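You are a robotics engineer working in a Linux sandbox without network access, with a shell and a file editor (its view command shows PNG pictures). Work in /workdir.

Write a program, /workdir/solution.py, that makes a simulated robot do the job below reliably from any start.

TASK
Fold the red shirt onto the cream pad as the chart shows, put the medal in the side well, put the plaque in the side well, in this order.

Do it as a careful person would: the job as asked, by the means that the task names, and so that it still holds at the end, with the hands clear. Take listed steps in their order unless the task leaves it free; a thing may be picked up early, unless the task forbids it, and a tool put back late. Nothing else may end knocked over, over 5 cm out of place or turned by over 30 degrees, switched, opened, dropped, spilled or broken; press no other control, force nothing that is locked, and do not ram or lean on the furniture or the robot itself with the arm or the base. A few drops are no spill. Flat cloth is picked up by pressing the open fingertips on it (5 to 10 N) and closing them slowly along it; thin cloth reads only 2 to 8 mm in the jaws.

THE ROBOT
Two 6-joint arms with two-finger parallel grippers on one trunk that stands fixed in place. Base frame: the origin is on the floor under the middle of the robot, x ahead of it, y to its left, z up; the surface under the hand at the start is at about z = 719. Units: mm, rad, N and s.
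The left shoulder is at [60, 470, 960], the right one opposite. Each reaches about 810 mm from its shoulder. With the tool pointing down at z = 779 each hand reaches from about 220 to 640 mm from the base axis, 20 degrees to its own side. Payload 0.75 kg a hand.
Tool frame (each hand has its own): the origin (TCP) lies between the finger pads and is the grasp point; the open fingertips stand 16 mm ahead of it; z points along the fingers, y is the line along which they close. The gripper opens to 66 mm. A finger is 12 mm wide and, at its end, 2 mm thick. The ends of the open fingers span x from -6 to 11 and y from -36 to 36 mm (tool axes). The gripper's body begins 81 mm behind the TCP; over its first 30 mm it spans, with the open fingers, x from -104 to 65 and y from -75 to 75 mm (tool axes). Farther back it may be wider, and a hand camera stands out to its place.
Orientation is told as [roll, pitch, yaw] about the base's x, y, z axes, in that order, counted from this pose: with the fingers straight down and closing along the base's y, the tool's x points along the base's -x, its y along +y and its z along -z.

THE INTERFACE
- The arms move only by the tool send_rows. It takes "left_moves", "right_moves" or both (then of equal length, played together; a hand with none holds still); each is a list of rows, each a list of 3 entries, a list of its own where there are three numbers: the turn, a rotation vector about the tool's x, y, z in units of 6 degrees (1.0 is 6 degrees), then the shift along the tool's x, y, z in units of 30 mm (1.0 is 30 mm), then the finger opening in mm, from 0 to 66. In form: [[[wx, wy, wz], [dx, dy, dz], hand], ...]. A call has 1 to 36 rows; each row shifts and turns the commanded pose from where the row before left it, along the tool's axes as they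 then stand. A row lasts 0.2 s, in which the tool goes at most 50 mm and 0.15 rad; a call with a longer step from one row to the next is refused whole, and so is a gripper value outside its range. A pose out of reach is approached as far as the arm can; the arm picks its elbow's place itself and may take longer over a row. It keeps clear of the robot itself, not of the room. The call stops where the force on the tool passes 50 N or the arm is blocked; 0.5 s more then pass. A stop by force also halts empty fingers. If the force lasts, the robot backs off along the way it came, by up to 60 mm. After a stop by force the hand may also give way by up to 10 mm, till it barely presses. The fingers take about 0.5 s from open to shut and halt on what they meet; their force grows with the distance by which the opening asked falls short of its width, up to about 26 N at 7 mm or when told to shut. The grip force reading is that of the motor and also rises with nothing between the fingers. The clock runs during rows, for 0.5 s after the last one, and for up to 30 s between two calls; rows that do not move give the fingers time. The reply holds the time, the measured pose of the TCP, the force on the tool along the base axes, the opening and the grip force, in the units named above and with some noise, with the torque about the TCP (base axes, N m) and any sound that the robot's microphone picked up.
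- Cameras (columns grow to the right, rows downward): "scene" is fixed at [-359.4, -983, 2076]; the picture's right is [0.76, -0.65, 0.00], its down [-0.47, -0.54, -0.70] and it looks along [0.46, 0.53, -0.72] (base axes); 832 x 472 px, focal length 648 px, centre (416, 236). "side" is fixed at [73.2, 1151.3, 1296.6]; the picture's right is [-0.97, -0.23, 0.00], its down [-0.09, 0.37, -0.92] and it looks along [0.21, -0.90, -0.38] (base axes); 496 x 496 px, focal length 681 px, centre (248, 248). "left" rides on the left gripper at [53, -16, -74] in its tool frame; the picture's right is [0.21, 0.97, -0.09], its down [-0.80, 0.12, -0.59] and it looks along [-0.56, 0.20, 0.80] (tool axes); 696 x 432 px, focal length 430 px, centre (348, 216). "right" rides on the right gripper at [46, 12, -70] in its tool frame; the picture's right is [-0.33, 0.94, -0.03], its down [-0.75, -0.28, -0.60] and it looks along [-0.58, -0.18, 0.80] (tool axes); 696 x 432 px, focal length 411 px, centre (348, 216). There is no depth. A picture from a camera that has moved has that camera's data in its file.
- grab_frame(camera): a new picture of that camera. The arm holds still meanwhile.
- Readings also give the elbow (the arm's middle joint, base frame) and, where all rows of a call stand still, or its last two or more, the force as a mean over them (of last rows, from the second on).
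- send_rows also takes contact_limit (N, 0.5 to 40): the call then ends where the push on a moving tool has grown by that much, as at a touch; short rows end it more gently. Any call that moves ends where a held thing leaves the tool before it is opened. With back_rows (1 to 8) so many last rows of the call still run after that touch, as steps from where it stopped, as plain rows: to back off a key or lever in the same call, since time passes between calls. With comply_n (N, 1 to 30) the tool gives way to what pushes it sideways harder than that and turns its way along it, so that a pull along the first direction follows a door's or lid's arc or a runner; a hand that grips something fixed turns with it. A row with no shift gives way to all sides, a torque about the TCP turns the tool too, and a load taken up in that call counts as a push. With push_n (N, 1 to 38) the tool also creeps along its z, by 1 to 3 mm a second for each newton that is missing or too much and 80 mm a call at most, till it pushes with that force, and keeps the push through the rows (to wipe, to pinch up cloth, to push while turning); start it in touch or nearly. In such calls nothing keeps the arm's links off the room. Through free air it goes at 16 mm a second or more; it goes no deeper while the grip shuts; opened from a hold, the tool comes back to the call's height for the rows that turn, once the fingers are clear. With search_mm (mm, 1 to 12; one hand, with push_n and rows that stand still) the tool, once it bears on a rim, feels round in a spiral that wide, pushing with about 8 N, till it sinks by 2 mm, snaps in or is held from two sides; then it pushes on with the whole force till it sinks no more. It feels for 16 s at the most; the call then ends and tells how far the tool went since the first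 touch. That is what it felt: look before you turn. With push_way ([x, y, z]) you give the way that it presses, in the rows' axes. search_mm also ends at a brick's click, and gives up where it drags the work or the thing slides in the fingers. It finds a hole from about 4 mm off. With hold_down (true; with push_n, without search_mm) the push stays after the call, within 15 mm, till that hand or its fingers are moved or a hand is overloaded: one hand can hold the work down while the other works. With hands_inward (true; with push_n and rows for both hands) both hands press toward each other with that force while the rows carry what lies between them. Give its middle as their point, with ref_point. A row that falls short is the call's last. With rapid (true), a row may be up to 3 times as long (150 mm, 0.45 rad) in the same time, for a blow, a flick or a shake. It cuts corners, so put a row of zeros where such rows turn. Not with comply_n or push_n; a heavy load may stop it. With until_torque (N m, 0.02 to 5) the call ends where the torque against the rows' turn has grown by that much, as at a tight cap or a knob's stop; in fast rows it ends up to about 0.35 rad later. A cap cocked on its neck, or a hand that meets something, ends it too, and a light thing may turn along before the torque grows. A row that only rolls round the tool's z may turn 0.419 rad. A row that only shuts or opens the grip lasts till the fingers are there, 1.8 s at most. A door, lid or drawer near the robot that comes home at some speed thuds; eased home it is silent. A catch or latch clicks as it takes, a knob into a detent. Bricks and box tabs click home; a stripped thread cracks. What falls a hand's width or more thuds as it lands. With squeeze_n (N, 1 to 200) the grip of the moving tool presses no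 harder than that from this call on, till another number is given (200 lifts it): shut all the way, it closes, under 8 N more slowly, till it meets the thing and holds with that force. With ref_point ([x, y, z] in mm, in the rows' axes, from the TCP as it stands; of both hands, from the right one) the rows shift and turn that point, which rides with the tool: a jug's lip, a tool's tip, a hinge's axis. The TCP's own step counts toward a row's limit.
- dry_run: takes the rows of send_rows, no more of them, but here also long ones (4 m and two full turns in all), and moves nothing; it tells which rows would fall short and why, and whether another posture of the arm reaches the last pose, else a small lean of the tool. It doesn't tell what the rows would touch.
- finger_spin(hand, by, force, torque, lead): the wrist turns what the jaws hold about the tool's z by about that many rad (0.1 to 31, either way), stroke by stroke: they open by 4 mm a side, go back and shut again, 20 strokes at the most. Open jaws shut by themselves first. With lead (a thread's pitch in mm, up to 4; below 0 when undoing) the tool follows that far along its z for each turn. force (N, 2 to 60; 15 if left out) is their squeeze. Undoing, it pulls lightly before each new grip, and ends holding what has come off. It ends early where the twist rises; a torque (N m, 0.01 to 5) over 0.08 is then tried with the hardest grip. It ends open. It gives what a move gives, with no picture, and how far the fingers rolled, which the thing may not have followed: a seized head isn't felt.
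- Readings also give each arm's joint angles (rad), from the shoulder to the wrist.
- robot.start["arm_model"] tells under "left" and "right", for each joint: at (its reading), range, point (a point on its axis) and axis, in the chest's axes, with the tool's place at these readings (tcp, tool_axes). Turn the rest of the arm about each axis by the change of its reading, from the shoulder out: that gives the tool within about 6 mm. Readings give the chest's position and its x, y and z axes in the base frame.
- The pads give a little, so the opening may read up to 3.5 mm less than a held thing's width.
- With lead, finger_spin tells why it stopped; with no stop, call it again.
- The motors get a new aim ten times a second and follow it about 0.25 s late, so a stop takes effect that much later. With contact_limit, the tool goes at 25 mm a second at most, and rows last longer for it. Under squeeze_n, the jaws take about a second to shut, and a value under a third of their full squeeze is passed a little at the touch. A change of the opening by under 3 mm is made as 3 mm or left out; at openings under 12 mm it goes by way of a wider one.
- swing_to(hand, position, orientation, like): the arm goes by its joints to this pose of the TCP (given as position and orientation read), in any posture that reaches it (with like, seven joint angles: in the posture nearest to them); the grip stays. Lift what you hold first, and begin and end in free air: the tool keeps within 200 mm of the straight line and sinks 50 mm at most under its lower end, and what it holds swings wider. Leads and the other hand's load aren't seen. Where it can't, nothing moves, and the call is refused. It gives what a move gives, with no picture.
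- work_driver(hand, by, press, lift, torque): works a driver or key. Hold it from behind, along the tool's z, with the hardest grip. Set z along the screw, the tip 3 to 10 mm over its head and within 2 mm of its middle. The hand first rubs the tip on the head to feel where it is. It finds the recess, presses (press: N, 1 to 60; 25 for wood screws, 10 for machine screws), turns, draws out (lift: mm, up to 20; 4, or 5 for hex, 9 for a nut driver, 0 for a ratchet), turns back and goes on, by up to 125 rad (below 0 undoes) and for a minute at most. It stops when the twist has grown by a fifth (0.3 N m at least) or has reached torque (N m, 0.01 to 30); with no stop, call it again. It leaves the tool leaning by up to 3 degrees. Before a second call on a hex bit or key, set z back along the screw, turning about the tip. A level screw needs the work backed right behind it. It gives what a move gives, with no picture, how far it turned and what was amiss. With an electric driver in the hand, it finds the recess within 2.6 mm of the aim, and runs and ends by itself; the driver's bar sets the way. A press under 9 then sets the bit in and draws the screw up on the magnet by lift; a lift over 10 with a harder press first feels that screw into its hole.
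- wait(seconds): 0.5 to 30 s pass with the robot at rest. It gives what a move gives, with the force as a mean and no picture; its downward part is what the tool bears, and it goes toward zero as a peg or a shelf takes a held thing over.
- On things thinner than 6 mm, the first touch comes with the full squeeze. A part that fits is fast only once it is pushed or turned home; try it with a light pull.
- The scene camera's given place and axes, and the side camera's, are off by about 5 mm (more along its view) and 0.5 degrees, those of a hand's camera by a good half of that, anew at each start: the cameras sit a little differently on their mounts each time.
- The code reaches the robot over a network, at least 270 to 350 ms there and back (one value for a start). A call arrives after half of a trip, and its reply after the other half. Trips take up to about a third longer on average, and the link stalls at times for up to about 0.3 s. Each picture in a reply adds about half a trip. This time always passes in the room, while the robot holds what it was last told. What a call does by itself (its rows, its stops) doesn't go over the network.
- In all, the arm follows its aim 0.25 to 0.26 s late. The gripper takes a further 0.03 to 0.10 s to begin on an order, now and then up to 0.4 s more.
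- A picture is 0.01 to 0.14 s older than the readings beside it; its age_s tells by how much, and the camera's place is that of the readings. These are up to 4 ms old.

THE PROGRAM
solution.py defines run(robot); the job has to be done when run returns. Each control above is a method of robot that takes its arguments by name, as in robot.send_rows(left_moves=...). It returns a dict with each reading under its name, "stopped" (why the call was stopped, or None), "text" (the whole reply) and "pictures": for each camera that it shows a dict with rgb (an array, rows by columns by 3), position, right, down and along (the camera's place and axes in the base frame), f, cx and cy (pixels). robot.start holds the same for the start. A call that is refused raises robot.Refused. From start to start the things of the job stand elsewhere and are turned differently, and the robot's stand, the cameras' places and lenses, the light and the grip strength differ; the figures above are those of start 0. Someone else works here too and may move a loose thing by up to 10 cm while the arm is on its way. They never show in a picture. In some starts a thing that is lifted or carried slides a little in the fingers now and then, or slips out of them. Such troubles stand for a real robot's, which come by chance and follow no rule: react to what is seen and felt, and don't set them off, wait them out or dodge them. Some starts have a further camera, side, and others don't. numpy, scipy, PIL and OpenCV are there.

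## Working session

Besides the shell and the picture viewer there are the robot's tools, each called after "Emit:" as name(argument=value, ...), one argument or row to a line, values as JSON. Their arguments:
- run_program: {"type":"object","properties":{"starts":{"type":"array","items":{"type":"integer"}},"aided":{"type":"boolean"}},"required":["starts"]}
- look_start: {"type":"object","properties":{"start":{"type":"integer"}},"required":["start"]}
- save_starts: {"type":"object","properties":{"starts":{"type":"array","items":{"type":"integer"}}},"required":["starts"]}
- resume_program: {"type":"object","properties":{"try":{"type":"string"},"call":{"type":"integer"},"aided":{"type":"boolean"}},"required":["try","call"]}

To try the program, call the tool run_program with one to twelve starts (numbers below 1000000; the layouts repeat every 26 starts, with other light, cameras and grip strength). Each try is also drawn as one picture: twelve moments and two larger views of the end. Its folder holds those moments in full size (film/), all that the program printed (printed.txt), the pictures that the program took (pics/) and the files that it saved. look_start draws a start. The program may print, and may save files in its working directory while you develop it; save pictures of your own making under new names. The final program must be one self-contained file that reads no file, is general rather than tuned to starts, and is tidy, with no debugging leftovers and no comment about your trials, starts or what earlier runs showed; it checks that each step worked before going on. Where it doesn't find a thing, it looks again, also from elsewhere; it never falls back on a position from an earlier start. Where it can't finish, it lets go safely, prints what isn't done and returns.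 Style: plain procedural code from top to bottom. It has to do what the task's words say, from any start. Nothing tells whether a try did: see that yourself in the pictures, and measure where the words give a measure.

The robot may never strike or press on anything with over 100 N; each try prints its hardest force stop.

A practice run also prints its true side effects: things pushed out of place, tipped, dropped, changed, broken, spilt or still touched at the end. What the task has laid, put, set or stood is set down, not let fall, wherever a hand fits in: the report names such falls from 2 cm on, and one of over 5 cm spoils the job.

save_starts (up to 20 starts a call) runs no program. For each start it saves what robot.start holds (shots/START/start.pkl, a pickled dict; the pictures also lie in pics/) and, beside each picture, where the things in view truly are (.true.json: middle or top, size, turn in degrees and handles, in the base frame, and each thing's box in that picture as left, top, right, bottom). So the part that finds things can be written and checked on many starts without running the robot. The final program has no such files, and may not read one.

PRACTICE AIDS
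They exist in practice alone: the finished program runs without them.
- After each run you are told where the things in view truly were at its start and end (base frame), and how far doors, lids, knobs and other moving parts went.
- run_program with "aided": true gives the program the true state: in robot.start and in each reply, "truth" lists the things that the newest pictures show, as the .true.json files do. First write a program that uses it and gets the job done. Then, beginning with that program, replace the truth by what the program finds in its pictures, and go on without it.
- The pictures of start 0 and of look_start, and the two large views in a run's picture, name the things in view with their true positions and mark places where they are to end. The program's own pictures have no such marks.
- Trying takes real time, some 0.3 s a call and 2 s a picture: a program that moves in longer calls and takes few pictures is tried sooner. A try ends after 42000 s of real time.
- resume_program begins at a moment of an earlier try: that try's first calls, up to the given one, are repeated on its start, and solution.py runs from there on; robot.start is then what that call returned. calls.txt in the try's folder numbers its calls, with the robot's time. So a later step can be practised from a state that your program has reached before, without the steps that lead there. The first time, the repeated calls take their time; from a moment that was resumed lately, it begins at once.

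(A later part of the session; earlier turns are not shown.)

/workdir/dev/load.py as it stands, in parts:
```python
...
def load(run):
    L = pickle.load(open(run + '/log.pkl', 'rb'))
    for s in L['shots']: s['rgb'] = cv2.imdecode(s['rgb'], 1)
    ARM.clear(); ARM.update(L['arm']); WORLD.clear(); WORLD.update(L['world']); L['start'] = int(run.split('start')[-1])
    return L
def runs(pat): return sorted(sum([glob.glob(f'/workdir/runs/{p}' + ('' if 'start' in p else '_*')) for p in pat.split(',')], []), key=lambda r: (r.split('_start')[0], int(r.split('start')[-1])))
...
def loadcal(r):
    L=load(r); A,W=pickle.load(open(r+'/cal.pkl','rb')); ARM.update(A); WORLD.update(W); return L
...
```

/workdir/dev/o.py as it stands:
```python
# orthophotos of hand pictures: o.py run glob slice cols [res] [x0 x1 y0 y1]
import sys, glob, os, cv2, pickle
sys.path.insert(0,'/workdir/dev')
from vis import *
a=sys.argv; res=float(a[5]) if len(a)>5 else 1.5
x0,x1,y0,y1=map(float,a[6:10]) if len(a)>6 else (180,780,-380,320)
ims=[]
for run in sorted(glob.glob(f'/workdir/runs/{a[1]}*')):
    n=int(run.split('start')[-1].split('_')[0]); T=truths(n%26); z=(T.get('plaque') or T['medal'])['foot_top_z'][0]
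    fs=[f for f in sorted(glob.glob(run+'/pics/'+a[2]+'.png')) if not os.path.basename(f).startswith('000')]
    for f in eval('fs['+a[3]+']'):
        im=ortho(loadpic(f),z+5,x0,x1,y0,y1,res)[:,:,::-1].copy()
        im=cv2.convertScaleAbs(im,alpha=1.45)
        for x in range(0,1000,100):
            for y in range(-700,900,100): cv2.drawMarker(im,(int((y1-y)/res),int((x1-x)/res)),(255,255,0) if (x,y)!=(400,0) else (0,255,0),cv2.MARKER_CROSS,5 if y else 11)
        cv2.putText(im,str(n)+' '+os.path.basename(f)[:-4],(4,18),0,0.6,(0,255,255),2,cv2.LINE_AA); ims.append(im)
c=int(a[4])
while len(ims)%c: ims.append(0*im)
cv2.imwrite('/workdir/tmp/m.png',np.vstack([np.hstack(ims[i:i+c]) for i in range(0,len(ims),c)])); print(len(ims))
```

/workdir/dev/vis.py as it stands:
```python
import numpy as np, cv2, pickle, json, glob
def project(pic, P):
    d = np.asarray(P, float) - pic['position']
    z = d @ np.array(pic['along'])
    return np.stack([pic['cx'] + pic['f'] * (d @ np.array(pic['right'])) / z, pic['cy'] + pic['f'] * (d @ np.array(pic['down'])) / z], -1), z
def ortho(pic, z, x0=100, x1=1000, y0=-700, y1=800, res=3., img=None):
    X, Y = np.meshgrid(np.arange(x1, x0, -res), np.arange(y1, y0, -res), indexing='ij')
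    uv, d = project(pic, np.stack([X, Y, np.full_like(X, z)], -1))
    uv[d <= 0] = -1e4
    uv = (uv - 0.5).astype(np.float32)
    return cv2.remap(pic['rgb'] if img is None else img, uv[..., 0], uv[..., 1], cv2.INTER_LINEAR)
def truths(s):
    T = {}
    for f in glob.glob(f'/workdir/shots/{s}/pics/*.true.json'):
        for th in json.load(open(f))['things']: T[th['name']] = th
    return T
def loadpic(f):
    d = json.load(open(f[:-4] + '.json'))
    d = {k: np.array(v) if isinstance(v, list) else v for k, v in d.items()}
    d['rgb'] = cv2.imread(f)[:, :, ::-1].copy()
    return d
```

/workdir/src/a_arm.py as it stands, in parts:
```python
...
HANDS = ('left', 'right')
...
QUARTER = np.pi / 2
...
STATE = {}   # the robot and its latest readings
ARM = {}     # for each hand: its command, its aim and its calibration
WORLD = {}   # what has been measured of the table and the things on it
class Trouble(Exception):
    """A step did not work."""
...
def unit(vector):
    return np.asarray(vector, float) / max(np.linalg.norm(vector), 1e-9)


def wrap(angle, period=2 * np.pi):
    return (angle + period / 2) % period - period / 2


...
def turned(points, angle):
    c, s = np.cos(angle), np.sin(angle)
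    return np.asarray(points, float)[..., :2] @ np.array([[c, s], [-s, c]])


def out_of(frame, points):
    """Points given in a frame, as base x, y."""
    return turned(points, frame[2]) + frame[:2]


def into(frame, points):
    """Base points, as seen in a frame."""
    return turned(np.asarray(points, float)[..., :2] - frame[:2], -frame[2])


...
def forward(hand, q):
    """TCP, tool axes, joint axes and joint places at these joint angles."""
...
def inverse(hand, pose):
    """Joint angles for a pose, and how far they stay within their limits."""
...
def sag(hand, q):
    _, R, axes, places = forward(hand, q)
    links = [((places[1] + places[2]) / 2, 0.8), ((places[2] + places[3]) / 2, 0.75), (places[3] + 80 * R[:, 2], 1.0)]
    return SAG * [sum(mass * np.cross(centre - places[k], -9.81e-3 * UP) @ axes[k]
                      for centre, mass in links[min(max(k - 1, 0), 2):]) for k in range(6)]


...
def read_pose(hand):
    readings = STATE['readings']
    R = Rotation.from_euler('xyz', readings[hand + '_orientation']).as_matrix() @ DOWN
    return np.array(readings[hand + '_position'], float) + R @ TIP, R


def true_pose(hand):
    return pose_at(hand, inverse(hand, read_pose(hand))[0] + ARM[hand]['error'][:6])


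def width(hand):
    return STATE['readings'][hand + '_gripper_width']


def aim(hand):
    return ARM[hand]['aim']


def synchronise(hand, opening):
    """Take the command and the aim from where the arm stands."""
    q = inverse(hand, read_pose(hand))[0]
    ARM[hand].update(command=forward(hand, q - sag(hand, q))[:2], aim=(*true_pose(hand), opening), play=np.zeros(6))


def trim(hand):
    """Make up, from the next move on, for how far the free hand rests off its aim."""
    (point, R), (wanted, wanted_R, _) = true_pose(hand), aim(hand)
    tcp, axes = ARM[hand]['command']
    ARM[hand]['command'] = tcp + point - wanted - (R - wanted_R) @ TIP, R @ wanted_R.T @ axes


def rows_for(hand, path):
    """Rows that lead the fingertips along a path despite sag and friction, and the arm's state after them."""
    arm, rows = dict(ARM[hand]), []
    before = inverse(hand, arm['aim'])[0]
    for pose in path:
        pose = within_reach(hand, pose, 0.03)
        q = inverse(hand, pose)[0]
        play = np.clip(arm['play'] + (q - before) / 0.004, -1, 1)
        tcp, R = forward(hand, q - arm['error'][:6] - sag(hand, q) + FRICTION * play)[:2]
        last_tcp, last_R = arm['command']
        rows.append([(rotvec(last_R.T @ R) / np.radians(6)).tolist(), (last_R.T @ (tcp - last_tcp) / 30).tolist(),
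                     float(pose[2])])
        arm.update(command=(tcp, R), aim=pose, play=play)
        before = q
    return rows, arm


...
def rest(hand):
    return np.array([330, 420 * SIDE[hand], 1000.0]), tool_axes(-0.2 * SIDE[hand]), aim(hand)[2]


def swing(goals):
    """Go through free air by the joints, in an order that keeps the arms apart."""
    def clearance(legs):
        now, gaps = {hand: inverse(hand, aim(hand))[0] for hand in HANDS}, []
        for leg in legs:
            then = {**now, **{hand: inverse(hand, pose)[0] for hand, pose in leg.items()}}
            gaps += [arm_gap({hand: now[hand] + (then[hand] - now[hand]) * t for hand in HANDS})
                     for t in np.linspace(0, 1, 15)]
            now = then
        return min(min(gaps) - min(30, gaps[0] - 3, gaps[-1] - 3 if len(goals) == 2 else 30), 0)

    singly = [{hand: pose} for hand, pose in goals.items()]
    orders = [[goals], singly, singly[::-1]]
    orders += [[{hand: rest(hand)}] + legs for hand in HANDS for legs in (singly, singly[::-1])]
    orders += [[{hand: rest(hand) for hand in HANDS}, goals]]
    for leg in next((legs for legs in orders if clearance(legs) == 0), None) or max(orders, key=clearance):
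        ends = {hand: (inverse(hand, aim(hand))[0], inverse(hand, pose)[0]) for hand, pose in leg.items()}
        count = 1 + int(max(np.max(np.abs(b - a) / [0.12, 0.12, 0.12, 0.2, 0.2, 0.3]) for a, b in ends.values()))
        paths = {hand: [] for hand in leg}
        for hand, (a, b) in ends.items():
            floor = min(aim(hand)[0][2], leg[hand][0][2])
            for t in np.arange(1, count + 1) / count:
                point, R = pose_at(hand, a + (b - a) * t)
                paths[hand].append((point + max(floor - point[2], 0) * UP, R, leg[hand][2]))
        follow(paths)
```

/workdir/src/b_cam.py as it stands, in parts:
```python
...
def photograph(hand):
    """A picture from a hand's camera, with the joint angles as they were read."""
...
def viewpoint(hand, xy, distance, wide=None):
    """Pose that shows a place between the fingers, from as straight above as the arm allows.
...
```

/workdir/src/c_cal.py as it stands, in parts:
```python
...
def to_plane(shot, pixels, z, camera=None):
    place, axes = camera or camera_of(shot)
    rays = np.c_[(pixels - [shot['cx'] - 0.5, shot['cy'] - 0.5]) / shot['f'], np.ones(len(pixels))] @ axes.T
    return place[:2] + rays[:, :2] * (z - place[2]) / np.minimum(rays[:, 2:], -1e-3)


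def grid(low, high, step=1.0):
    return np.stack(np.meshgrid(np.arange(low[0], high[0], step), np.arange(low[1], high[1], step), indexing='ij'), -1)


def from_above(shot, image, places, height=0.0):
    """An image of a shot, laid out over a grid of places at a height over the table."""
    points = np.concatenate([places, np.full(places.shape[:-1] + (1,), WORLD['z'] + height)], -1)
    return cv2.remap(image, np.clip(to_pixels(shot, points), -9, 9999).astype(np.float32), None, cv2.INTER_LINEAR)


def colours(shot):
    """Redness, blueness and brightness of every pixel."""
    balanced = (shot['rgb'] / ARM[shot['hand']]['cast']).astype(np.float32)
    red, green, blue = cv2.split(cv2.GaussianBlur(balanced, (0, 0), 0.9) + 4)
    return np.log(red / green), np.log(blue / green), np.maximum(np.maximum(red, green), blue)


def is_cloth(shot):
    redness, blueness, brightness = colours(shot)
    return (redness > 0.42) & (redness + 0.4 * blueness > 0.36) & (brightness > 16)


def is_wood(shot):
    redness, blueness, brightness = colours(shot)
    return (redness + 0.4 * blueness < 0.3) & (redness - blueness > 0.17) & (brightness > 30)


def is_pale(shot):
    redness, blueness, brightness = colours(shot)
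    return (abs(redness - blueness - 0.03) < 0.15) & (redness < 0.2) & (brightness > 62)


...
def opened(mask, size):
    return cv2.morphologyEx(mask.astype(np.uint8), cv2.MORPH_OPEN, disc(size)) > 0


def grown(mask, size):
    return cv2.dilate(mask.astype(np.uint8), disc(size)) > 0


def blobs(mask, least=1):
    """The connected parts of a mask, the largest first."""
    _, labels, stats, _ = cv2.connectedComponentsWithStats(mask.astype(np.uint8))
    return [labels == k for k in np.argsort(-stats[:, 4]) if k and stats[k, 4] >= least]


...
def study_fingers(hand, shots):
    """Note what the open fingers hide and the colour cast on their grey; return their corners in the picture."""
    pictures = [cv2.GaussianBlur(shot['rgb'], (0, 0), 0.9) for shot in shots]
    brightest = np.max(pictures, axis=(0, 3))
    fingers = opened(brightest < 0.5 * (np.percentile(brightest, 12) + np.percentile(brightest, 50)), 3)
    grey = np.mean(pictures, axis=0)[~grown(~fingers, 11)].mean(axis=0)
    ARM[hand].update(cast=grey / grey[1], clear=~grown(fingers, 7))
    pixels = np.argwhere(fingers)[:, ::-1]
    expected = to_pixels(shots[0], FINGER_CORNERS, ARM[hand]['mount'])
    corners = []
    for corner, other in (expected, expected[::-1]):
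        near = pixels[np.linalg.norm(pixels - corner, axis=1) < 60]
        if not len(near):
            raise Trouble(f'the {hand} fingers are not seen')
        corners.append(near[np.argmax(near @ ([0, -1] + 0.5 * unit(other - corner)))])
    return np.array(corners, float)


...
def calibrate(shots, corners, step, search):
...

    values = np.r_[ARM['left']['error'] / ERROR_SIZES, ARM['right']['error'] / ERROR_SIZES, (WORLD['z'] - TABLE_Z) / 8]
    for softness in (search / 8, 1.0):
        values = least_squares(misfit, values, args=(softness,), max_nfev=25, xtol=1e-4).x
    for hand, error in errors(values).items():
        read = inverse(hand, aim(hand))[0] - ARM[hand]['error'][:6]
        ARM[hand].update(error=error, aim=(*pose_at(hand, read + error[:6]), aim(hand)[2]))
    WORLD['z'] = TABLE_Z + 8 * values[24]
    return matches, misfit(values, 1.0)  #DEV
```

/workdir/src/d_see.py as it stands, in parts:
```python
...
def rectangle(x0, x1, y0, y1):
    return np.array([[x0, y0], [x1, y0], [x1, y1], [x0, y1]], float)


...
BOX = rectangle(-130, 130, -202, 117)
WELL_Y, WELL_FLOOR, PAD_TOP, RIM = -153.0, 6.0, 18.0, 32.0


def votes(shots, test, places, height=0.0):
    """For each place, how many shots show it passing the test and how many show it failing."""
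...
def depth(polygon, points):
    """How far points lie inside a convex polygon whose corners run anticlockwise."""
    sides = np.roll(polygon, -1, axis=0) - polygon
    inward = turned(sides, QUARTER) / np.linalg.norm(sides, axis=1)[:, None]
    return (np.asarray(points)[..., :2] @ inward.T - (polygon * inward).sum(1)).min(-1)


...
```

View /workdir/tmp/m.png

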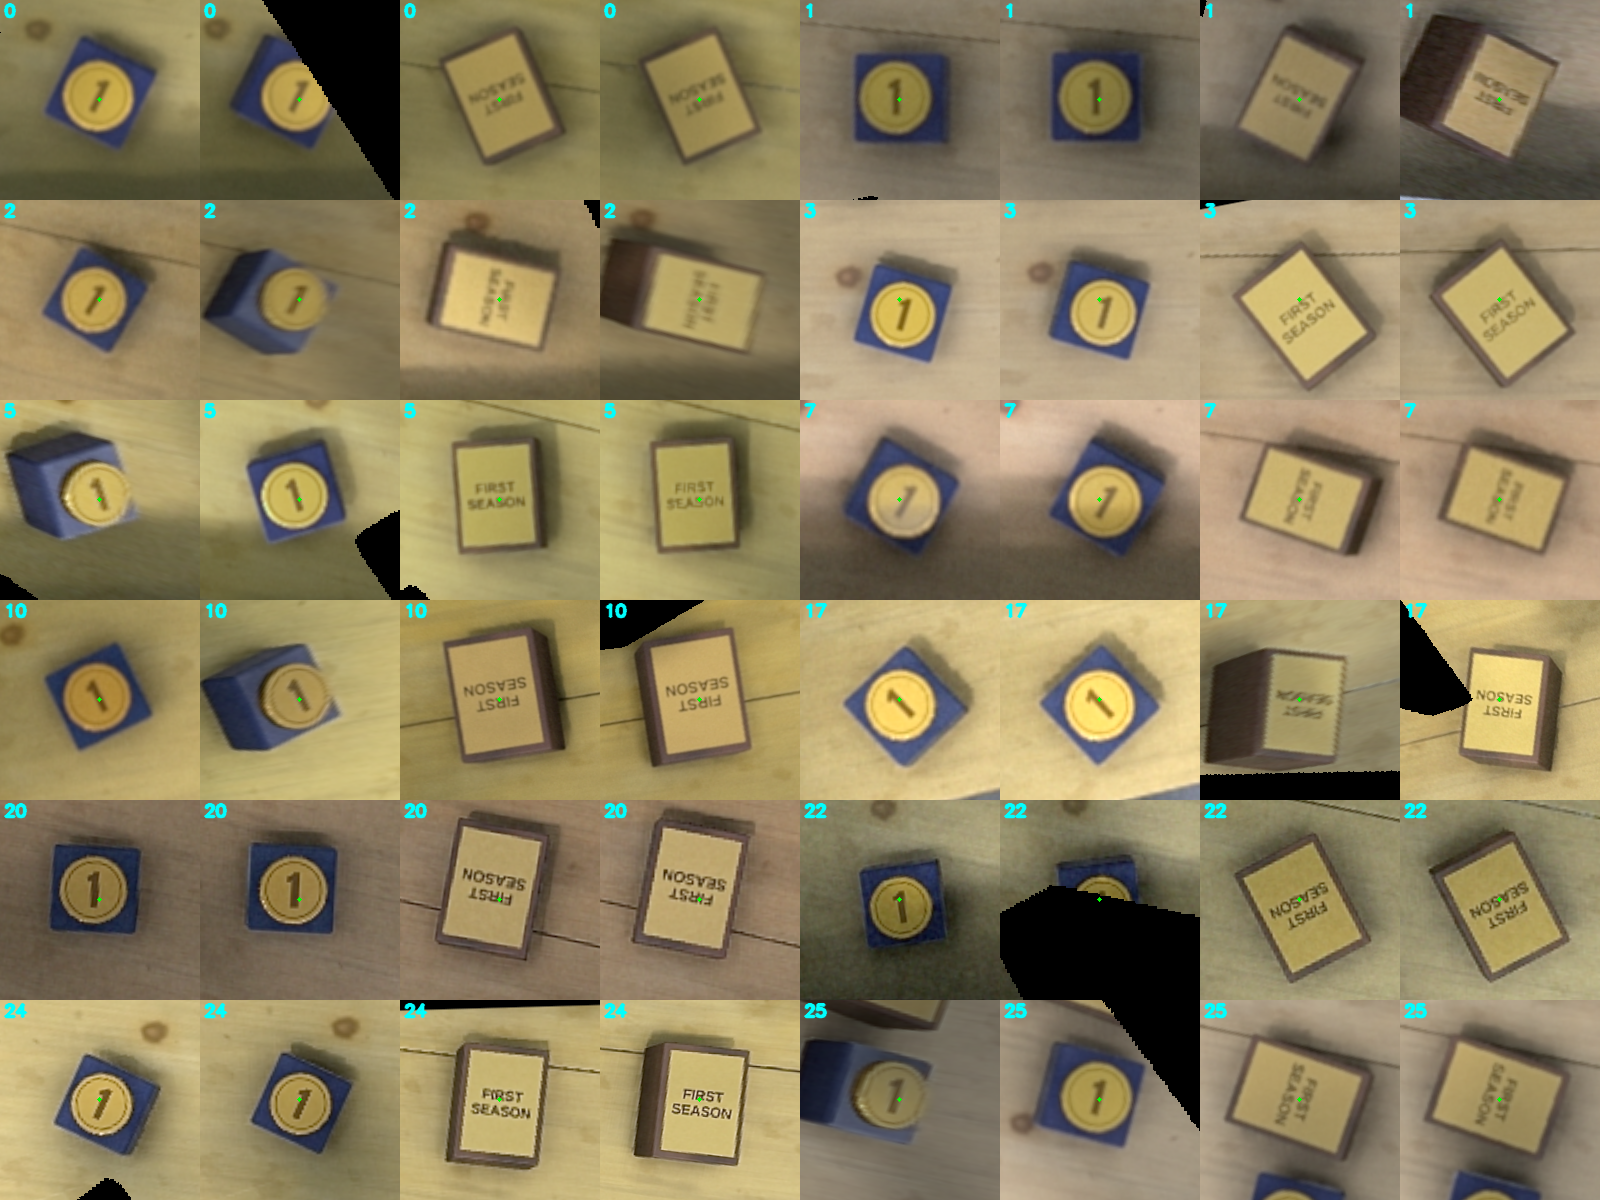

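```bash
cd /workdir && ls runs | tr '\n' ' '; ls runs/020*/pics runs/038*/pics runs/036*/pics runs/030*/pics | grep -v json | tr '\n' ' '; python3 dev/o.py '0[23][068]' '*right' ':' 5 2 180 780 -380 260
```

```text
003_start8 004_start8 005_start8 006_start14 006_start24 006_start3 006_start8 007_start8 008_start13 008_start14 008_start20 008_start24 008_start4 008_start8 009_start8 010_start8 011_start24 011_start4 011_start8 013_start34 013_start60 013_start8 014_start34 014_start60 014_start8 015_start8 016_start34 016_start60 016_start8 017_start34 017_start60 017_start8 018_start34 018_start60 018_start8 019_start34 019_start60 019_start8 020_start34 020_start60 020_start8 021_start8 022_start8 023_start8 024_start8 025_start8 026_start8 027_start8 028_start8 029_start8 030_start8 031_start8 032_start60 033_start8 034_start8 035_start8 036_start8 037_start8 038_start8 039_start0 039_start1 039_start10 039_start17 039_start2 039_start20 039_start22 039_start24 039_start25 039_start3 039_start5 039_start7 runs/020_start34/pics: 000_left.png 000_right.png 000_scene.png 000_side.png 039_left.png 040_right.png 047_side.png 054_left.png 055_right.png 064_left.png 065_right.png 080_right.png 081_side.png 088_scene.png 089_side.png 091_side.png 096_left.png 097_side.png  runs/020_start60/pics: 000_left.png 000_right.png 000_scene.png 000_side.png  runs/020_start8/pics: 000_left.png 000_right.png 000_scene.png 000_side.png 038_left.png 039_right.png 046_side.png 054_left.png 055_right.png 064_left.png 065_right.png 080_right.png 081_side.png 088_scene.png 089_side.png 091_side.png 096_left.png 097_side.png  runs/030_start8/pics: 089_right.png 091_side.png 092_scene.png 094_side.png 097_right.png 098_side.png 100_scene.png  runs/036_start8/pics: 031_left.png 032_right.png 033_side.png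 043_side.png 044_scene.png 046_side.png 047_scene.png 049_side.png 050_scene.png 052_side.png 053_scene.png 060_left.png 061_right.png  runs/038_start8/pics: 043_left.png 044_right.png 047_scene.png 050_side.png 051_scene.png 056_right.png 067_right.png 068_side.png 076_right.png 20
```

View /workdir/tmp/m.png

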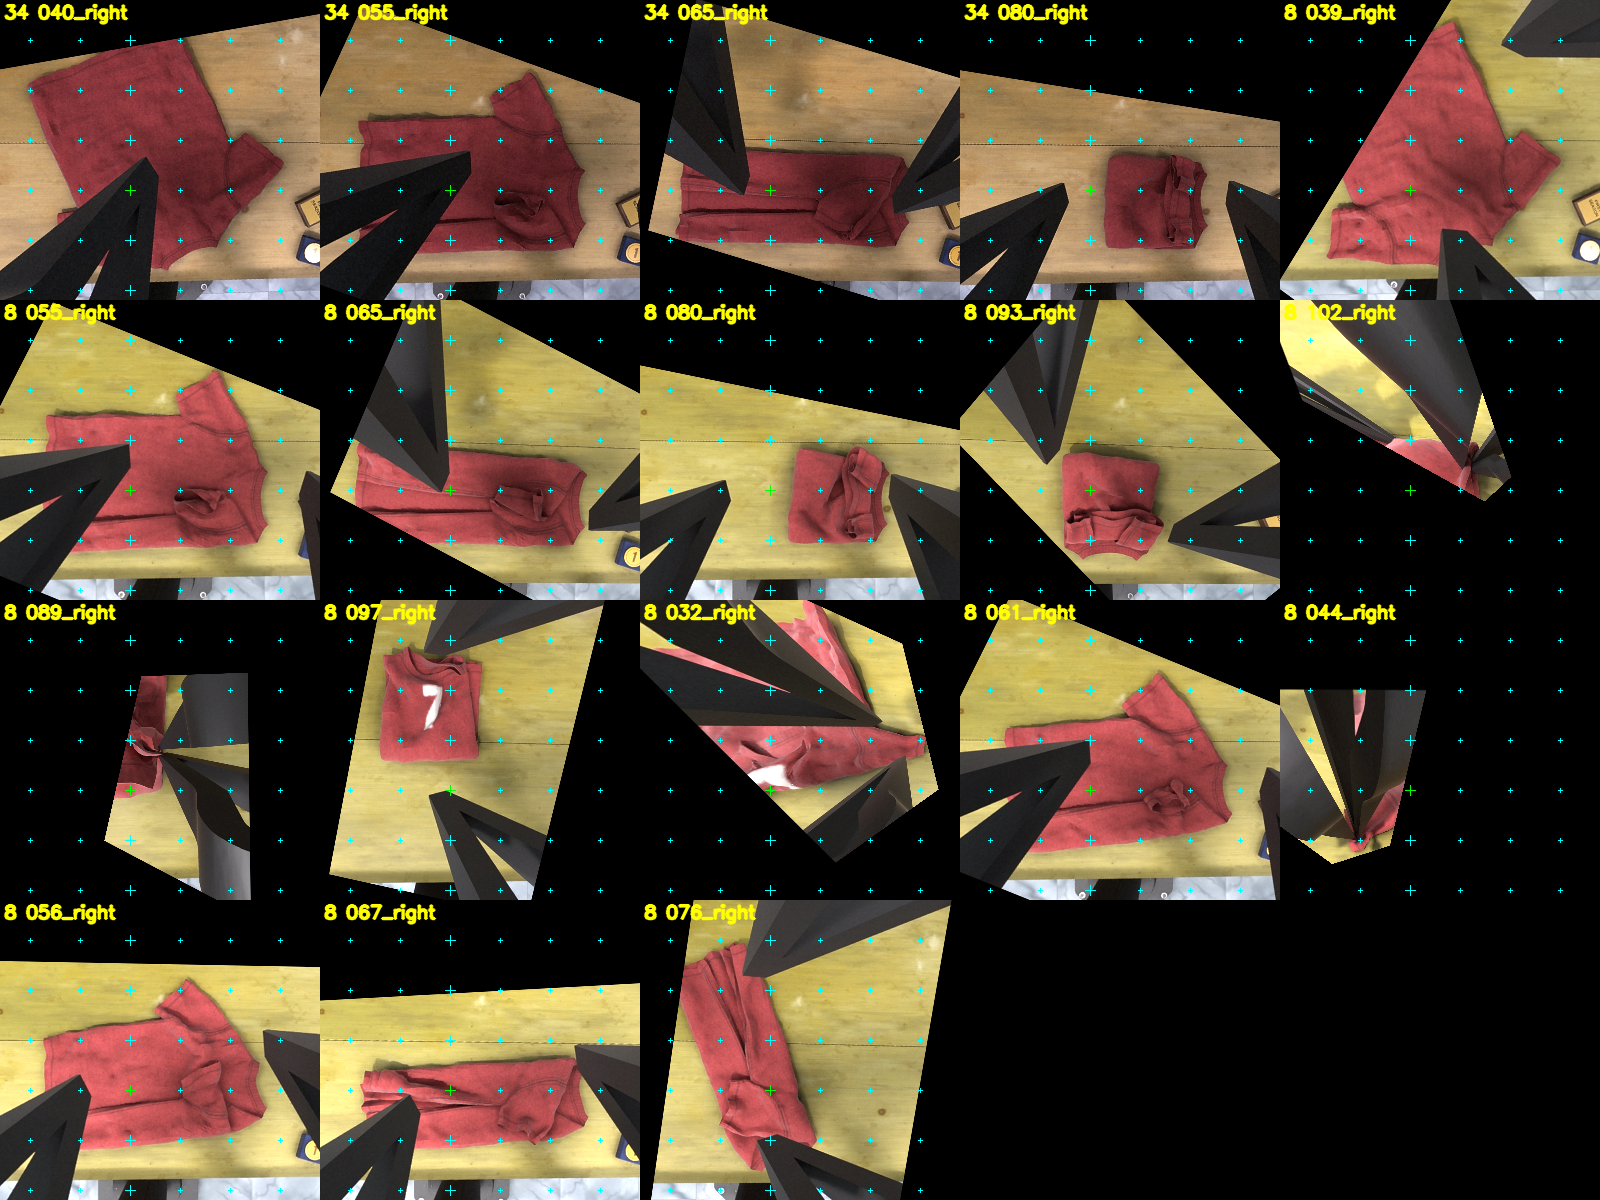

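```bash
cd /workdir && grep -E "shirt|pinch|touch" runs/020_start8/out.txt | head -14 | cut -c1-170; echo; cut -c1-170 runs/038_start8/out.txt; echo; cat dev/f13.py | head -12; grep -l "press" runs/02*/out.txt; cut -c1-170 runs/027_start8/out.txt
```

```text
touch #14 t 26.1 real 20 l [392.5  95.7 725.4] err [-1.4  1.7  2.2] [ 0.5  0.3 -0.2] F [-4.2, 5.6, 9.7] w 49.4 0.1 
pinch #15 t 28.2 real 31 l [402.4  96.8 724.8] err [8.5 2.8 3.9] [-0.5 -0.7  0.5] F [1.2, 0.8, 5.3] w 3.1 29.0 
 shirt [[328, 133, 726], [403, 115, 726], [443, -39, 738], [400, 243, 1017], [478, 192, 788]] open 0.32 top 1034.0
touch #18 t 36.3 real 83 r [420.3 -19.  731.3] err [-2.8  4.8  8.1] [ 0.5 -0.1  0.5] F [-4.1, -3.9, 9.6] w 39.9 0.6 
pinch #19 t 39.0 real 104 r [420.1 -21.2 731.5] err [-3.1  2.6  4.7] [ 0.2 -0.2  0.6] F [-0.2, 1.7, 2.6] w 3.4 29.0 
 shirt [[612, 168, 726], [720, -111, 736], [509, -296, 737], [292, 120, 731], [495, -39, 731]] open 0.7 top 760.0
touch #23 t 53.4 real 195 l [411.4  27.3 730.9] err [ 1.3 -3.7  5.5] [-0.5 -0.2 -0.1] F [-3.7, 3.6, 8.0] w 30.0 0.6 
touch #23 t 53.4 real 195 r [ 509.9 -140.4  735.1] err [3.8 4.3 9.7] [ 0.6 -0.5  0.2] F [-4.3, -3.4, 9.6] w 30.4 0.4 
pinch #24 t 59.9 real 268 l [412.7  26.9 731.3] err [ 2.6 -4.2  4.8] [-0.8 -0.5  0.2] F [-0.9, -0.3, 2.8] w 3.6 29.3 
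pinch #24 t 59.9 real 268 r [ 510.1 -140.6  736.2] err [4.  4.1 5.6] [ 0.6 -0.5  0.3] F [3.0, 2.0, 0.8] w 4.0 10.3 
 shirt [[612, 168, 726], [721, -111, 736], [452, -320, 737], [272, 113, 738], [286, -139, 726]] open 0.95 top 750.0
touch #31 t 74.3 real 318 r [279.8 102.3 731.2] err [-3.8  3.9  7.7] [ 0.7 -0.4  0.2] F [-1.3, -5.2, 4.9] w 35.7 0.0 
touch #31 t 74.3 real 318 l [603.7 151.6 729.7] err [ 2.6 -1.   5.6] [-0.3 -0.7  0.3] F [-0.2, 0.3, 3.2] w 35.7 0.1 
pinch #32 t 80.6 real 359 r [279.4 102.7 732.1] err [-4.3  4.3  5.4] [ 0.6 -0.1  0.2] F [1.4, 4.8, 0.6] w 3.6 9.1 

 #3 t 69.9 real 52 l [ 557.2  122.8 1171.2] err [  7.2  -1.2 -12.8] [0.9 1.1 0.1] F [-4.0, 2.9, -4.1] w 2.3 28.9 
 #3 t 69.9 real 52 r [ 549.7 -179.6 1216.6] err [-0.3  1.4 -4.4] [-0.2  0.2  0.1] F [-3.9, -2.6, -3.4] w 2.5 28.8 
 shirt [[561, 132, 1165], [588, 150, 888], [574, -140, 759], [555, -167, 1220], [580, -239, 995]] open 0.15 top 1226.0
 shirt [[256, 140, 771], [493, 142, 726], [616, -140, 729], [202, -188, 830], [391, -262, 726]] open 0.84 top 843.0
 #8 t 83.1 real 147 l [324.9 127.  741.9] err [-11.1   3.    6.9] [ 0.8  1.4 -0.2] F [-1.2, 0.4, 1.6] w 2.3 29.2 
 #8 t 83.1 real 147 r [ 422.7 -178.4  740.4] err [-2.3  2.6  3.4] [0.2 0.  0.6] F [-2.7, -0.6, 3.6] w 2.3 28.6 
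 shirt [[329, 139, 737], [493, 142, 726], [617, -139, 726], [416, -193, 745], [414, -267, 726]] open 0.68 top 769.0
 shirt [[342, 128, 738], [493, 142, 726], [617, -139, 726], [451, -185, 745], [415, -271, 726]] open 0.68 top 759.0
frame [337.1 133.5 724. ] -2.9738682034955666 [array([-3.9,  6.3]), array([-155.2,   17.7]), array([-230.5,  315.4]), array([-59.2, 333.1]), array([ -9.3, 411.9])]
touch #14 t 94.2 real 178 r [ 606.  -138.   732.1] err [ 7.5 -0.9  9. ] [ 0.5 -0.7 -0.3] F [-5.7, -3.1, 6.5] w 36.1 0.4 
touch #14 t 94.2 real 178 l [484.8 121.2 727.3] err [-1.  -3.3  5.1] [ 0.6  1.2 -0.2] F [-3.8, 2.0, 7.4] w 35.9 0.1 
pinch #15 t 96.5 real 193 r [ 604.2 -134.7  731.7] err [5.8 2.3 6. ] [ 0.8 -0.8 -0.2] F [3.9, 1.7, 2.5] w 2.7 29.2 
pinch #15 t 96.5 real 193 l [488.2 120.8 726.5] err [ 2.4 -3.7  5.7] [ 0.2  0.6 -0.2] F [-2.4, 1.7, 7.7] w 2.1 26.1 
-1.5707963267948968 0.9677244500942264
 #16 t 99.6 real 216 l [384.1 128.  734.9] err [ 1.   2.9 -0.1] [0.8 1.3 0.7] F [0.4, -0.2, 1.2] w 2.1 26.7 
 #16 t 99.6 real 216 r [ 360.  -190.4  741.3] err [ 0.2  1.9 -0.7] [ 0.   0.2 -0.3] F [0.3, 0.5, 2.2] w 2.7 28.6 
 shirt [[347, 135, 738], [399, 143, 753], [372, -183, 743], [425, -208, 748], [412, -275, 726]] open 0.43 top 775.0
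 shirt [[345, 133, 738], [406, 137, 754], [318, -185, 758], [423, -210, 746], [402, -278, 726]] open 0.45 top 769.0
call 20
 shirt [[345, 133, 738], [406, 137, 754], [318, -185, 758], [423, -210, 746], [402, -278, 726]] open 0.45 top 769.0
press #22 t 110.6 real 246 l [383.4   5.4 727.6] err [-0.4 -1.   4.6] [0.7 1.1 0.4] F [-2.4, 4.5, 7.9] w 0.0 22.9 
press #22 t 110.6 real 246 r [ 398.8 -203.3  730.7] err [1.3 4.8 3.7] [ 0.4 -0.1 -0.4] F [-4.1, -3.3, 15.9] w 0.0 21.8 
turned #23 t 114.5 real 284 l [547.3  29.1 729. ] err [ 0.8 -4.6  4.4] [0.3 0.6 0.1] F [-4.3, 2.3, 4.3] w 0.0 22.7 
turned #23 t 114.5 real 284 r [347.4 -25.6 733.4] err [6.4 4.3 5.7] [ 0.5 -0.2 -0.6] F [-1.3, -4.2, 6.8] w 0.0 21.9 
 shirt [[648, 116, 737], [675, 48, 745], [345, 51, 758], [349, -57, 744], [281, -54, 726]] open 0.45 top 766.0
call 26
gap 89.06305424062862
touch #29 t 125.2 real 307 l [276.   18.4 729.4] err [ 1.4 -1.8  5.7] [0.5 1.2 0.5] F [-1.7, 3.9, 8.2] w 45.8 0.0 
touch #29 t 125.2 real 307 r [ 321.6 -114.2  730.5] err [-1.5  1.2  6.7] [-0.   0.6  0.3] F [-7.3, -12.4, 18.5] w 43.9 0.0 
pinch #30 t 127.7 real 327 l [276.5  15.5 728. ] err [ 1.8 -4.7  5.1] [0.2 0.9 0.3] F [0.7, 0.7, 1.7] w 0.0 21.7 
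pinch #30 t 127.7 real 327 r [ 326.  -111.6  730.2] err [2.9 3.8 6.2] [0.4 0.  0.1] F [-0.7, -3.2, 9.3] w 2.1 29.1 

def run_(robot):
    init(robot); mount('left'); mount('right'); z=724; th=2.007; K=rot([0,0,th])
    yl,yr=yaw_of('left'),yaw_of('right'); turn=np.pi-th
    xf=290; yh=140; ft=137; fh=50; sep=305
    def side(xl,zl,xr,zr,tw=0,g=0): return {'left':at('left',[xf+xl,yh-16,z+zl],yl+turn,g,.3),'right':at('right',[xf+xr,yh-16-sep,z+zr],yr+turn-tw,g,.3)}
    move({'left':at('left',ARM['left']['aim'][0]+K@[-30,0,70],yl,0,.3),'right':at('right',ARM['right']['aim'][0]+K@[-70,0,140],yr,0,.3)}); trim('left'); trim('right')
    m={'left':at('left',[560,160,z+270],yl+turn*.5,0,.3),'right':at('right',[560-sep*.53,160-sep*.85,z+330],yr+turn*.5-1.4,0,.3)}
    move(m,side(260,fh+400,260,ft+360,2.8)); show(HANDS); shirt(); grab('side','scene')
    move(side(390,fh+375,390,ft+360,2.8),side(345,fh+325,345,ft+320,2.8),side(40,fh+45,40,ft+45,1.4),side(-30,fh-5,-75,ft-25)); shirt(); grab('side','scene')
    move(side(-15,32,-40,72),side(10,32,20,64),side(30,25,80,50),side(44,16,125,25),side(46,11,135,13)); show(HANDS); shirt(); grab('side')
    move(side(46,11,135,13,0,20),side(60,11,150,13,0,20),side(80,13,180,15,0,20),side(80,90,180,90,0,20))
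    swing({'left':REST['left'],'right':view('right',[430,-80,z],540,np.array([1,0,0]))}); grab('right','side')
runs/027_start8/out.txt
runs/028_start8/out.txt
runs/029_start8/out.txt
press #4 t 155.8 real 10 l [ 390.  -100.7  741.1] err [ 2.  -0.7 11.1] [-1.  -0.   0.5] F [-3.1, 6.2, 8.0] w 65.7 0.1 
turned #5 t 158.5 real 32 l [470.2 153.4 733.2] err [0.2 3.4 3.2] [-0.7 -0.3  0.2] F [3.2, -3.8, 1.2] w 65.9 0.1 
 shirt [[445, 55, 767], [537, 90, 775], [492, 61, 746], [470, 96, 736], [514, 5, 726]] open 0.23 top 781.0
touch #10 t 165.8 real 50 l [505.3 227.9 744.8] err [-0.7  9.2  4. ] [0.3 0.5 1.1] F [-14.9, 7.4, 18.9] w 65.9 0.0 
ABORT #11 t 167.1 real 51 l [506.4 228.2 744.4] err [-10.   15.3  22.2] [0.7 1.  1. ] F [-24.7, 15.1, 29.5] w 65.9 0.6 {'left hand out of reach, approached as far as the 
ABORT #11 t 167.1 real 51 r [ 335.  -417.7 1001.6] err [5.  2.3 1.6] [-0.3  0.1  0.6] F [1.8, 0.1, 1.2] w 50.0 0.2 {'left hand out of reach, approached as far as the arm 
{'left hand out of reach, approached as far as the arm can': "row 2 (row 2: the arm can't take that pose from this posture; short by 6.0 mm and 0.0 rad)"}
```

```bash
cd /workdir && python3 - <<'E'
s=open('src/a_arm.py').read()
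i=s.index('def synchronise'); j=s.index('def rows_for')
s=s[:i]+'''def synchronise(hand, opening):
    """Take the command and the aim from where the arm stands."""
    q = inverse(hand, read_pose(hand))[0]
    ARM[hand].update(command=forward(hand, q - sag(hand, q))[:2], aim=(*true_pose(hand), opening), play=np.zeros(6),
                     trim=np.zeros(3))


def trim(hands):
    """Make up, till the next swing, for how far the free hands rest off their aims."""
    for hand in hands:
        ARM[hand]['trim'] = ARM[hand]['trim'] + aim(hand)[0] - true_pose(hand)[0]


'''+s[j:]
s=s.replace("""        last_tcp, last_R = arm['command']
""","""        tcp, (last_tcp, last_R) = tcp + arm['trim'], arm['command']
""")
s=s.replace("""            floor = min(aim(hand)[0][2], leg[hand][0][2])
""","""            floor, ARM[hand]['trim'] = min(aim(hand)[0][2], leg[hand][0][2]), np.zeros(3)
""")
s=s.replace("""def width(hand):""","""def other(hand):
    return HANDS[hand == 'left']


def width(hand):""")
open('src/a_arm.py','w').write(s)

s=open('src/c_cal.py').read()
s=s.replace("for corner, other in","for corner, opposite in").replace("unit(other - corner)","unit(opposite - corner)")
s=s.replace("    return matches, misfit(values, 1.0)  #DEV\n","")
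open('src/c_cal.py','w').write(s)

s=open('src/d_see.py').read()
s=s.replace("WELL_Y, WELL_FLOOR, PAD_TOP, RIM = -153.0, 6.0, 18.0, 32.0\n","""WELL_Y, WELL_FLOOR, PAD_TOP, RIM = -153.0, 6.0, 18.0, 32.0
FACES = {'medal': (52, 52), 'plaque': (46, 63)}   # the medal's blue case and the plaque's gold plate
TOP = grid((120, -680), (920, 900), 2)             # the places of a cloth map
""")
s+='''

def look(hand, xy, distance, wide=None):
    """A picture of a place, with the other hand out of the way."""
    goals = {hand: viewpoint(hand, xy, distance, wide)}
    if np.linalg.norm(aim(other(hand))[0] - rest(other(hand))[0]) > 30:
        goals[other(hand)] = rest(other(hand))
    swing(goals)
    return photograph(hand)


def fit_box(shots, frame):
    """The pad's frame, refined by the outline of the box against the wood."""
    outline = []
    for shot in shots:
        wood = opened(is_wood(shot), 5)
        black = opened(~(wood | is_pale(shot) | is_cloth(shot)) & ARM[shot['hand']]['clear'], 3)
        pixels = np.argwhere(grown(wood, 3) & grown(black, 3))[:, ::-1]
        outline.append([to_plane(shot, pixels, WORLD['z'] + height) for height in (0, RIM)])
    outline = np.concatenate(outline, axis=1)

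    def misfit(guess):
        return depth(BOX, into(guess, outline)).max(0)

    for softness in (8.0, 1.5):
        frame = least_squares(misfit, frame, loss='arctan', f_scale=softness, x_scale=[1, 1, 0.005]).x
    if (abs(misfit(frame)) < 3).sum() < 400:
        raise Trouble('the outline of the box is not seen')
    return frame


def find_block(shot, name, near, radius):
    """Frame of the medal or the plaque, its x along the longer side, or None if it is not near this place."""
    redness, blueness, brightness = colours(shot)
    feature = np.clip(blueness - redness, -0.5, 0.4) if name == 'medal' else np.log(brightness) - redness - blueness / 2
    feature[~ARM[shot['hand']]['clear'] | grown(is_cloth(shot) & (brightness > 70), 3)] = np.nan
    around = grid((-radius - 45, -radius - 45), (radius + 45, radius + 45))
    best = 0.13, None
    for angle in np.arange(0, QUARTER if name == 'medal' else np.pi, 0.035):
        places = out_of(np.r_[near[:2], angle], around)
        image = from_above(shot, feature, places, 11 if name == 'medal' else 17)
        slopes = [np.nan_to_num(np.clip(np.roll(image, -2, k) - np.roll(image, 2, k), -0.5, 0.5)) for k in (0, 1)]
        free = depth(rectangle(15, 480, 15, 780), into(WORLD['table'], places)) > 0
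        for scale in np.arange(0.9, 1.13, 0.04):
            short, long = np.round(np.array(FACES[name]) * scale / 2).astype(int)
            ends, sides = cv2.blur(slopes[0], (2 * short - 3, 1)), cv2.blur(slopes[1], (1, 2 * long - 3))
            edges = np.array([np.roll(ends, long, 0), -np.roll(ends, -long, 0),
                              np.roll(sides, short, 1), -np.roll(sides, -short, 1)])
            score = (0.8 * edges.min(0) + 0.2 * edges.mean(0)) * free
            if score.max() > best[0]:
                best = score.max(), np.r_[places.reshape(-1, 2)[score.argmax()], angle]
    STATE['score'] = best[0]  #DEV
    return best[1]


def cloth_map(shots, height):
    """The places of TOP that the shirt covers, and those along its outline that no shot shows."""
    yes, no = votes(shots, is_cloth, TOP, height)
    parts = blobs(opened((yes > 0.8 * no + 0.1) & (into(WORLD['table'], TOP)[..., 0] < 560), 3), 300)
    cloth = ndimage.binary_fill_holes(parts[0]) if parts else np.zeros(yes.shape, bool)
    return cloth, grown(cloth, 5) & ~cloth & (yes + no < 0.5)


def see_cloth(xy, wide=None, height=6.0, distance=450):
    """Map of the shirt, from as many pictures as it takes to see all of its outline."""
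    shots, elsewhere = [], [out_of(WORLD['table'], [200, y]) for y in (250, 900, 520)]
    for _ in range(6):
        shots.append(look('left' if xy[1] > 0 else 'right', xy, distance, wide))
        cloth, hidden = cloth_map(shots, height)
        if not cloth.any():
            if not elsewhere:
                raise Trouble('the shirt is not seen')
            xy = elsewhere.pop()
        elif blobs(hidden, 25):
            gap = TOP[blobs(hidden)[0]]
            xy, wide = gap[np.linalg.norm(gap - TOP[cloth].mean(0), axis=1).argsort()[len(gap) * 3 // 4]], None
        else:
            break
    return cloth


def covered(cloth, points):
    cells = np.round((np.asarray(points) - TOP[0, 0]) / 2).astype(int)
    return cloth[tuple(np.moveaxis(np.clip(cells, 0, np.array(cloth.shape) - 1), -1, 0))]


def outmost(points, direction):
    """The middle of the points that lie farthest in a direction."""
    along = turned(points, -direction)[:, 0]
    return points[along > along.max() - 3].mean(0)


def fit_rectangle(cloth, angle):
    """Frame and size of the folded shirt, its x being the axis nearest to the angle."""
    points = TOP[cloth]

    def sides(turn):
        local, found = turned(points, -turn), []
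        for along, across in (local.T, local.T[::-1]):
            lanes = np.round((across - across.min()) / 6).astype(int)
            used = np.unique(lanes)
            found += [ndimage.minimum(along, lanes, used), ndimage.maximum(along, lanes, used)]
        return [np.median(side) for side in found], sum(np.minimum(abs(side - np.median(side)), 15).sum() for side in found)

    angle = min(angle + np.arange(-0.78, 0.78, 0.01), key=lambda turn: sides(turn)[1])
    x0, x1, y0, y1 = sides(angle)[0]
    return np.r_[turned([(x0 + x1) / 2, (y0 + y1) / 2], angle), angle], np.array([x1 - x0, y1 - y0])
'''
open('src/d_see.py','w').write(s)
E
cat > tmp/t3.py <<'E'
exec(open('/workdir/dev/load.py').read())
cv2.setNumThreads(1)
for r in runs('039')[int(sys.argv[1])::2]:
    L=loadcal(r); S=L['shots']; T=L['truth']; o=[]
    f=fit_box(S[:6:2],WORLD['pad']); o+=['box',f[:2]-T['pad']['centre'][:2],'%.1f'%(np.degrees(f[2])-90-T['shadow box']['yaw'])]
    for k in('medal','plaque'):
        for s in S[1],S[5]:
            t0=time.time(); f=find_block(s,k,out_of(WORLD['table'],[180,220]),150)
            o+=['|',k[0],'%.2f'%STATE['score']]+([] if f is None else [f[:2]-T[k]['centre'][:2],'%.0f'%np.degrees(wrap(f[2]-np.radians(T[k]['yaw'])-QUARTER,np.pi if k=='plaque' else QUARTER))])
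    print(L['start'],*o,'%.1fs'%(time.time()-t0))
E
export OMP_NUM_THREADS=1 OPENBLAS_NUM_THREADS=1; python3 tmp/t3.py 0 > tmp/o0 2>&1 & python3 tmp/t3.py 1 ; wait; cat tmp/o0; python3 -c "
import json,glob
for t in json.load(open('/workdir/shots/0/pics/000_scene.true.json')): print(t)
" | cut -c1-420
```

```text
1 box [0.2 1.8] 0.5 | m 0.36 [2.1 3.1] 0 | m 0.47 [2.1 3.1] 0 | p 0.49 [0.9 1.9] 1 | p 0.50 [0.3 2.4] -1 2.8s
3 box [-4.8 -2.6] -0.4 | m 0.50 [-8.9 -1.5] 0 | m 0.41 [-7.9 -3. ] -2 | p 0.50 [-8.6 -2.9] -1 | p 0.50 [-8.  -3.7] -1 2.6s
7 box [ 6.5 -2. ] -0.7 | m 0.13 | m 0.46 [-2.2 -3.5] -3 | p 0.50 [ 0.4 -2.2] -1 | p 0.50 [ 0.5 -3.2] 1 2.6s
17 box [-1.2  2.5] -0.4 | m 0.47 [-2.8  0.8] 1 | m 0.50 [-3.1  0. ] -1 | p 0.13 | p 0.13 2.5s
22 box [-0.5 -1.3] -0.1 | m 0.50 [-5.3 -0.9] 1 | m 0.13 | p 0.50 [-4.9 -1.6] -2 | p 0.50 [-5.1 -2.5] 0 2.8s
25 box [2.8 1. ] -0.0 | m 0.13 | m 0.13 | p 0.50 [1.6 0.5] -1 | p 0.50 [1.6 0.5] -1 2.7s
0 box [ 6.1 -1.4] -0.3 | m 0.47 [1.2 1.4] 0 | m 0.13 | p 0.50 [2.2 0.1] 0 | p 0.50 [2.2 0.1] 0 2.7s
2 box [-3.7  4.7] 0.5 | m 0.43 [0.4 3.5] 1 | m 0.47 [0.4 3.5] 1 | p 0.13 | p 0.26 [2.6 2. ] -1 2.7s
5 box [-2.6  2.8] 0.1 | m 0.13 | m 0.46 [1.2 3.2] -2 | p 0.50 [2.1 1.5] 0 | p 0.50 [3.  2.5] 0 3.0s
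10 box [-0.2  2.1] 0.3 | m 0.45 [2.4 1. ] 0 | m 0.50 [1.4 1.9] -2 | p 0.13 | p 0.13 2.5s
20 box [0.2 7.9] 0.8 | m 0.50 [5.9 3.5] 0 | m 0.50 [5.9 3.5] 0 | p 0.50 [7.6 4.5] 0 | p 0.50 [7.6 4.5] 0 2.4s
24 box [-0.1 -1.8] 0.1 | m 0.47 [-2.5 -0.8] 0 | m 0.50 [-2.5 -0.8] 0 | p 0.49 [-4.6 -1.3] 0 | p 0.50 [-2.1 -0.7] -2 2.3s
time_s
things
```

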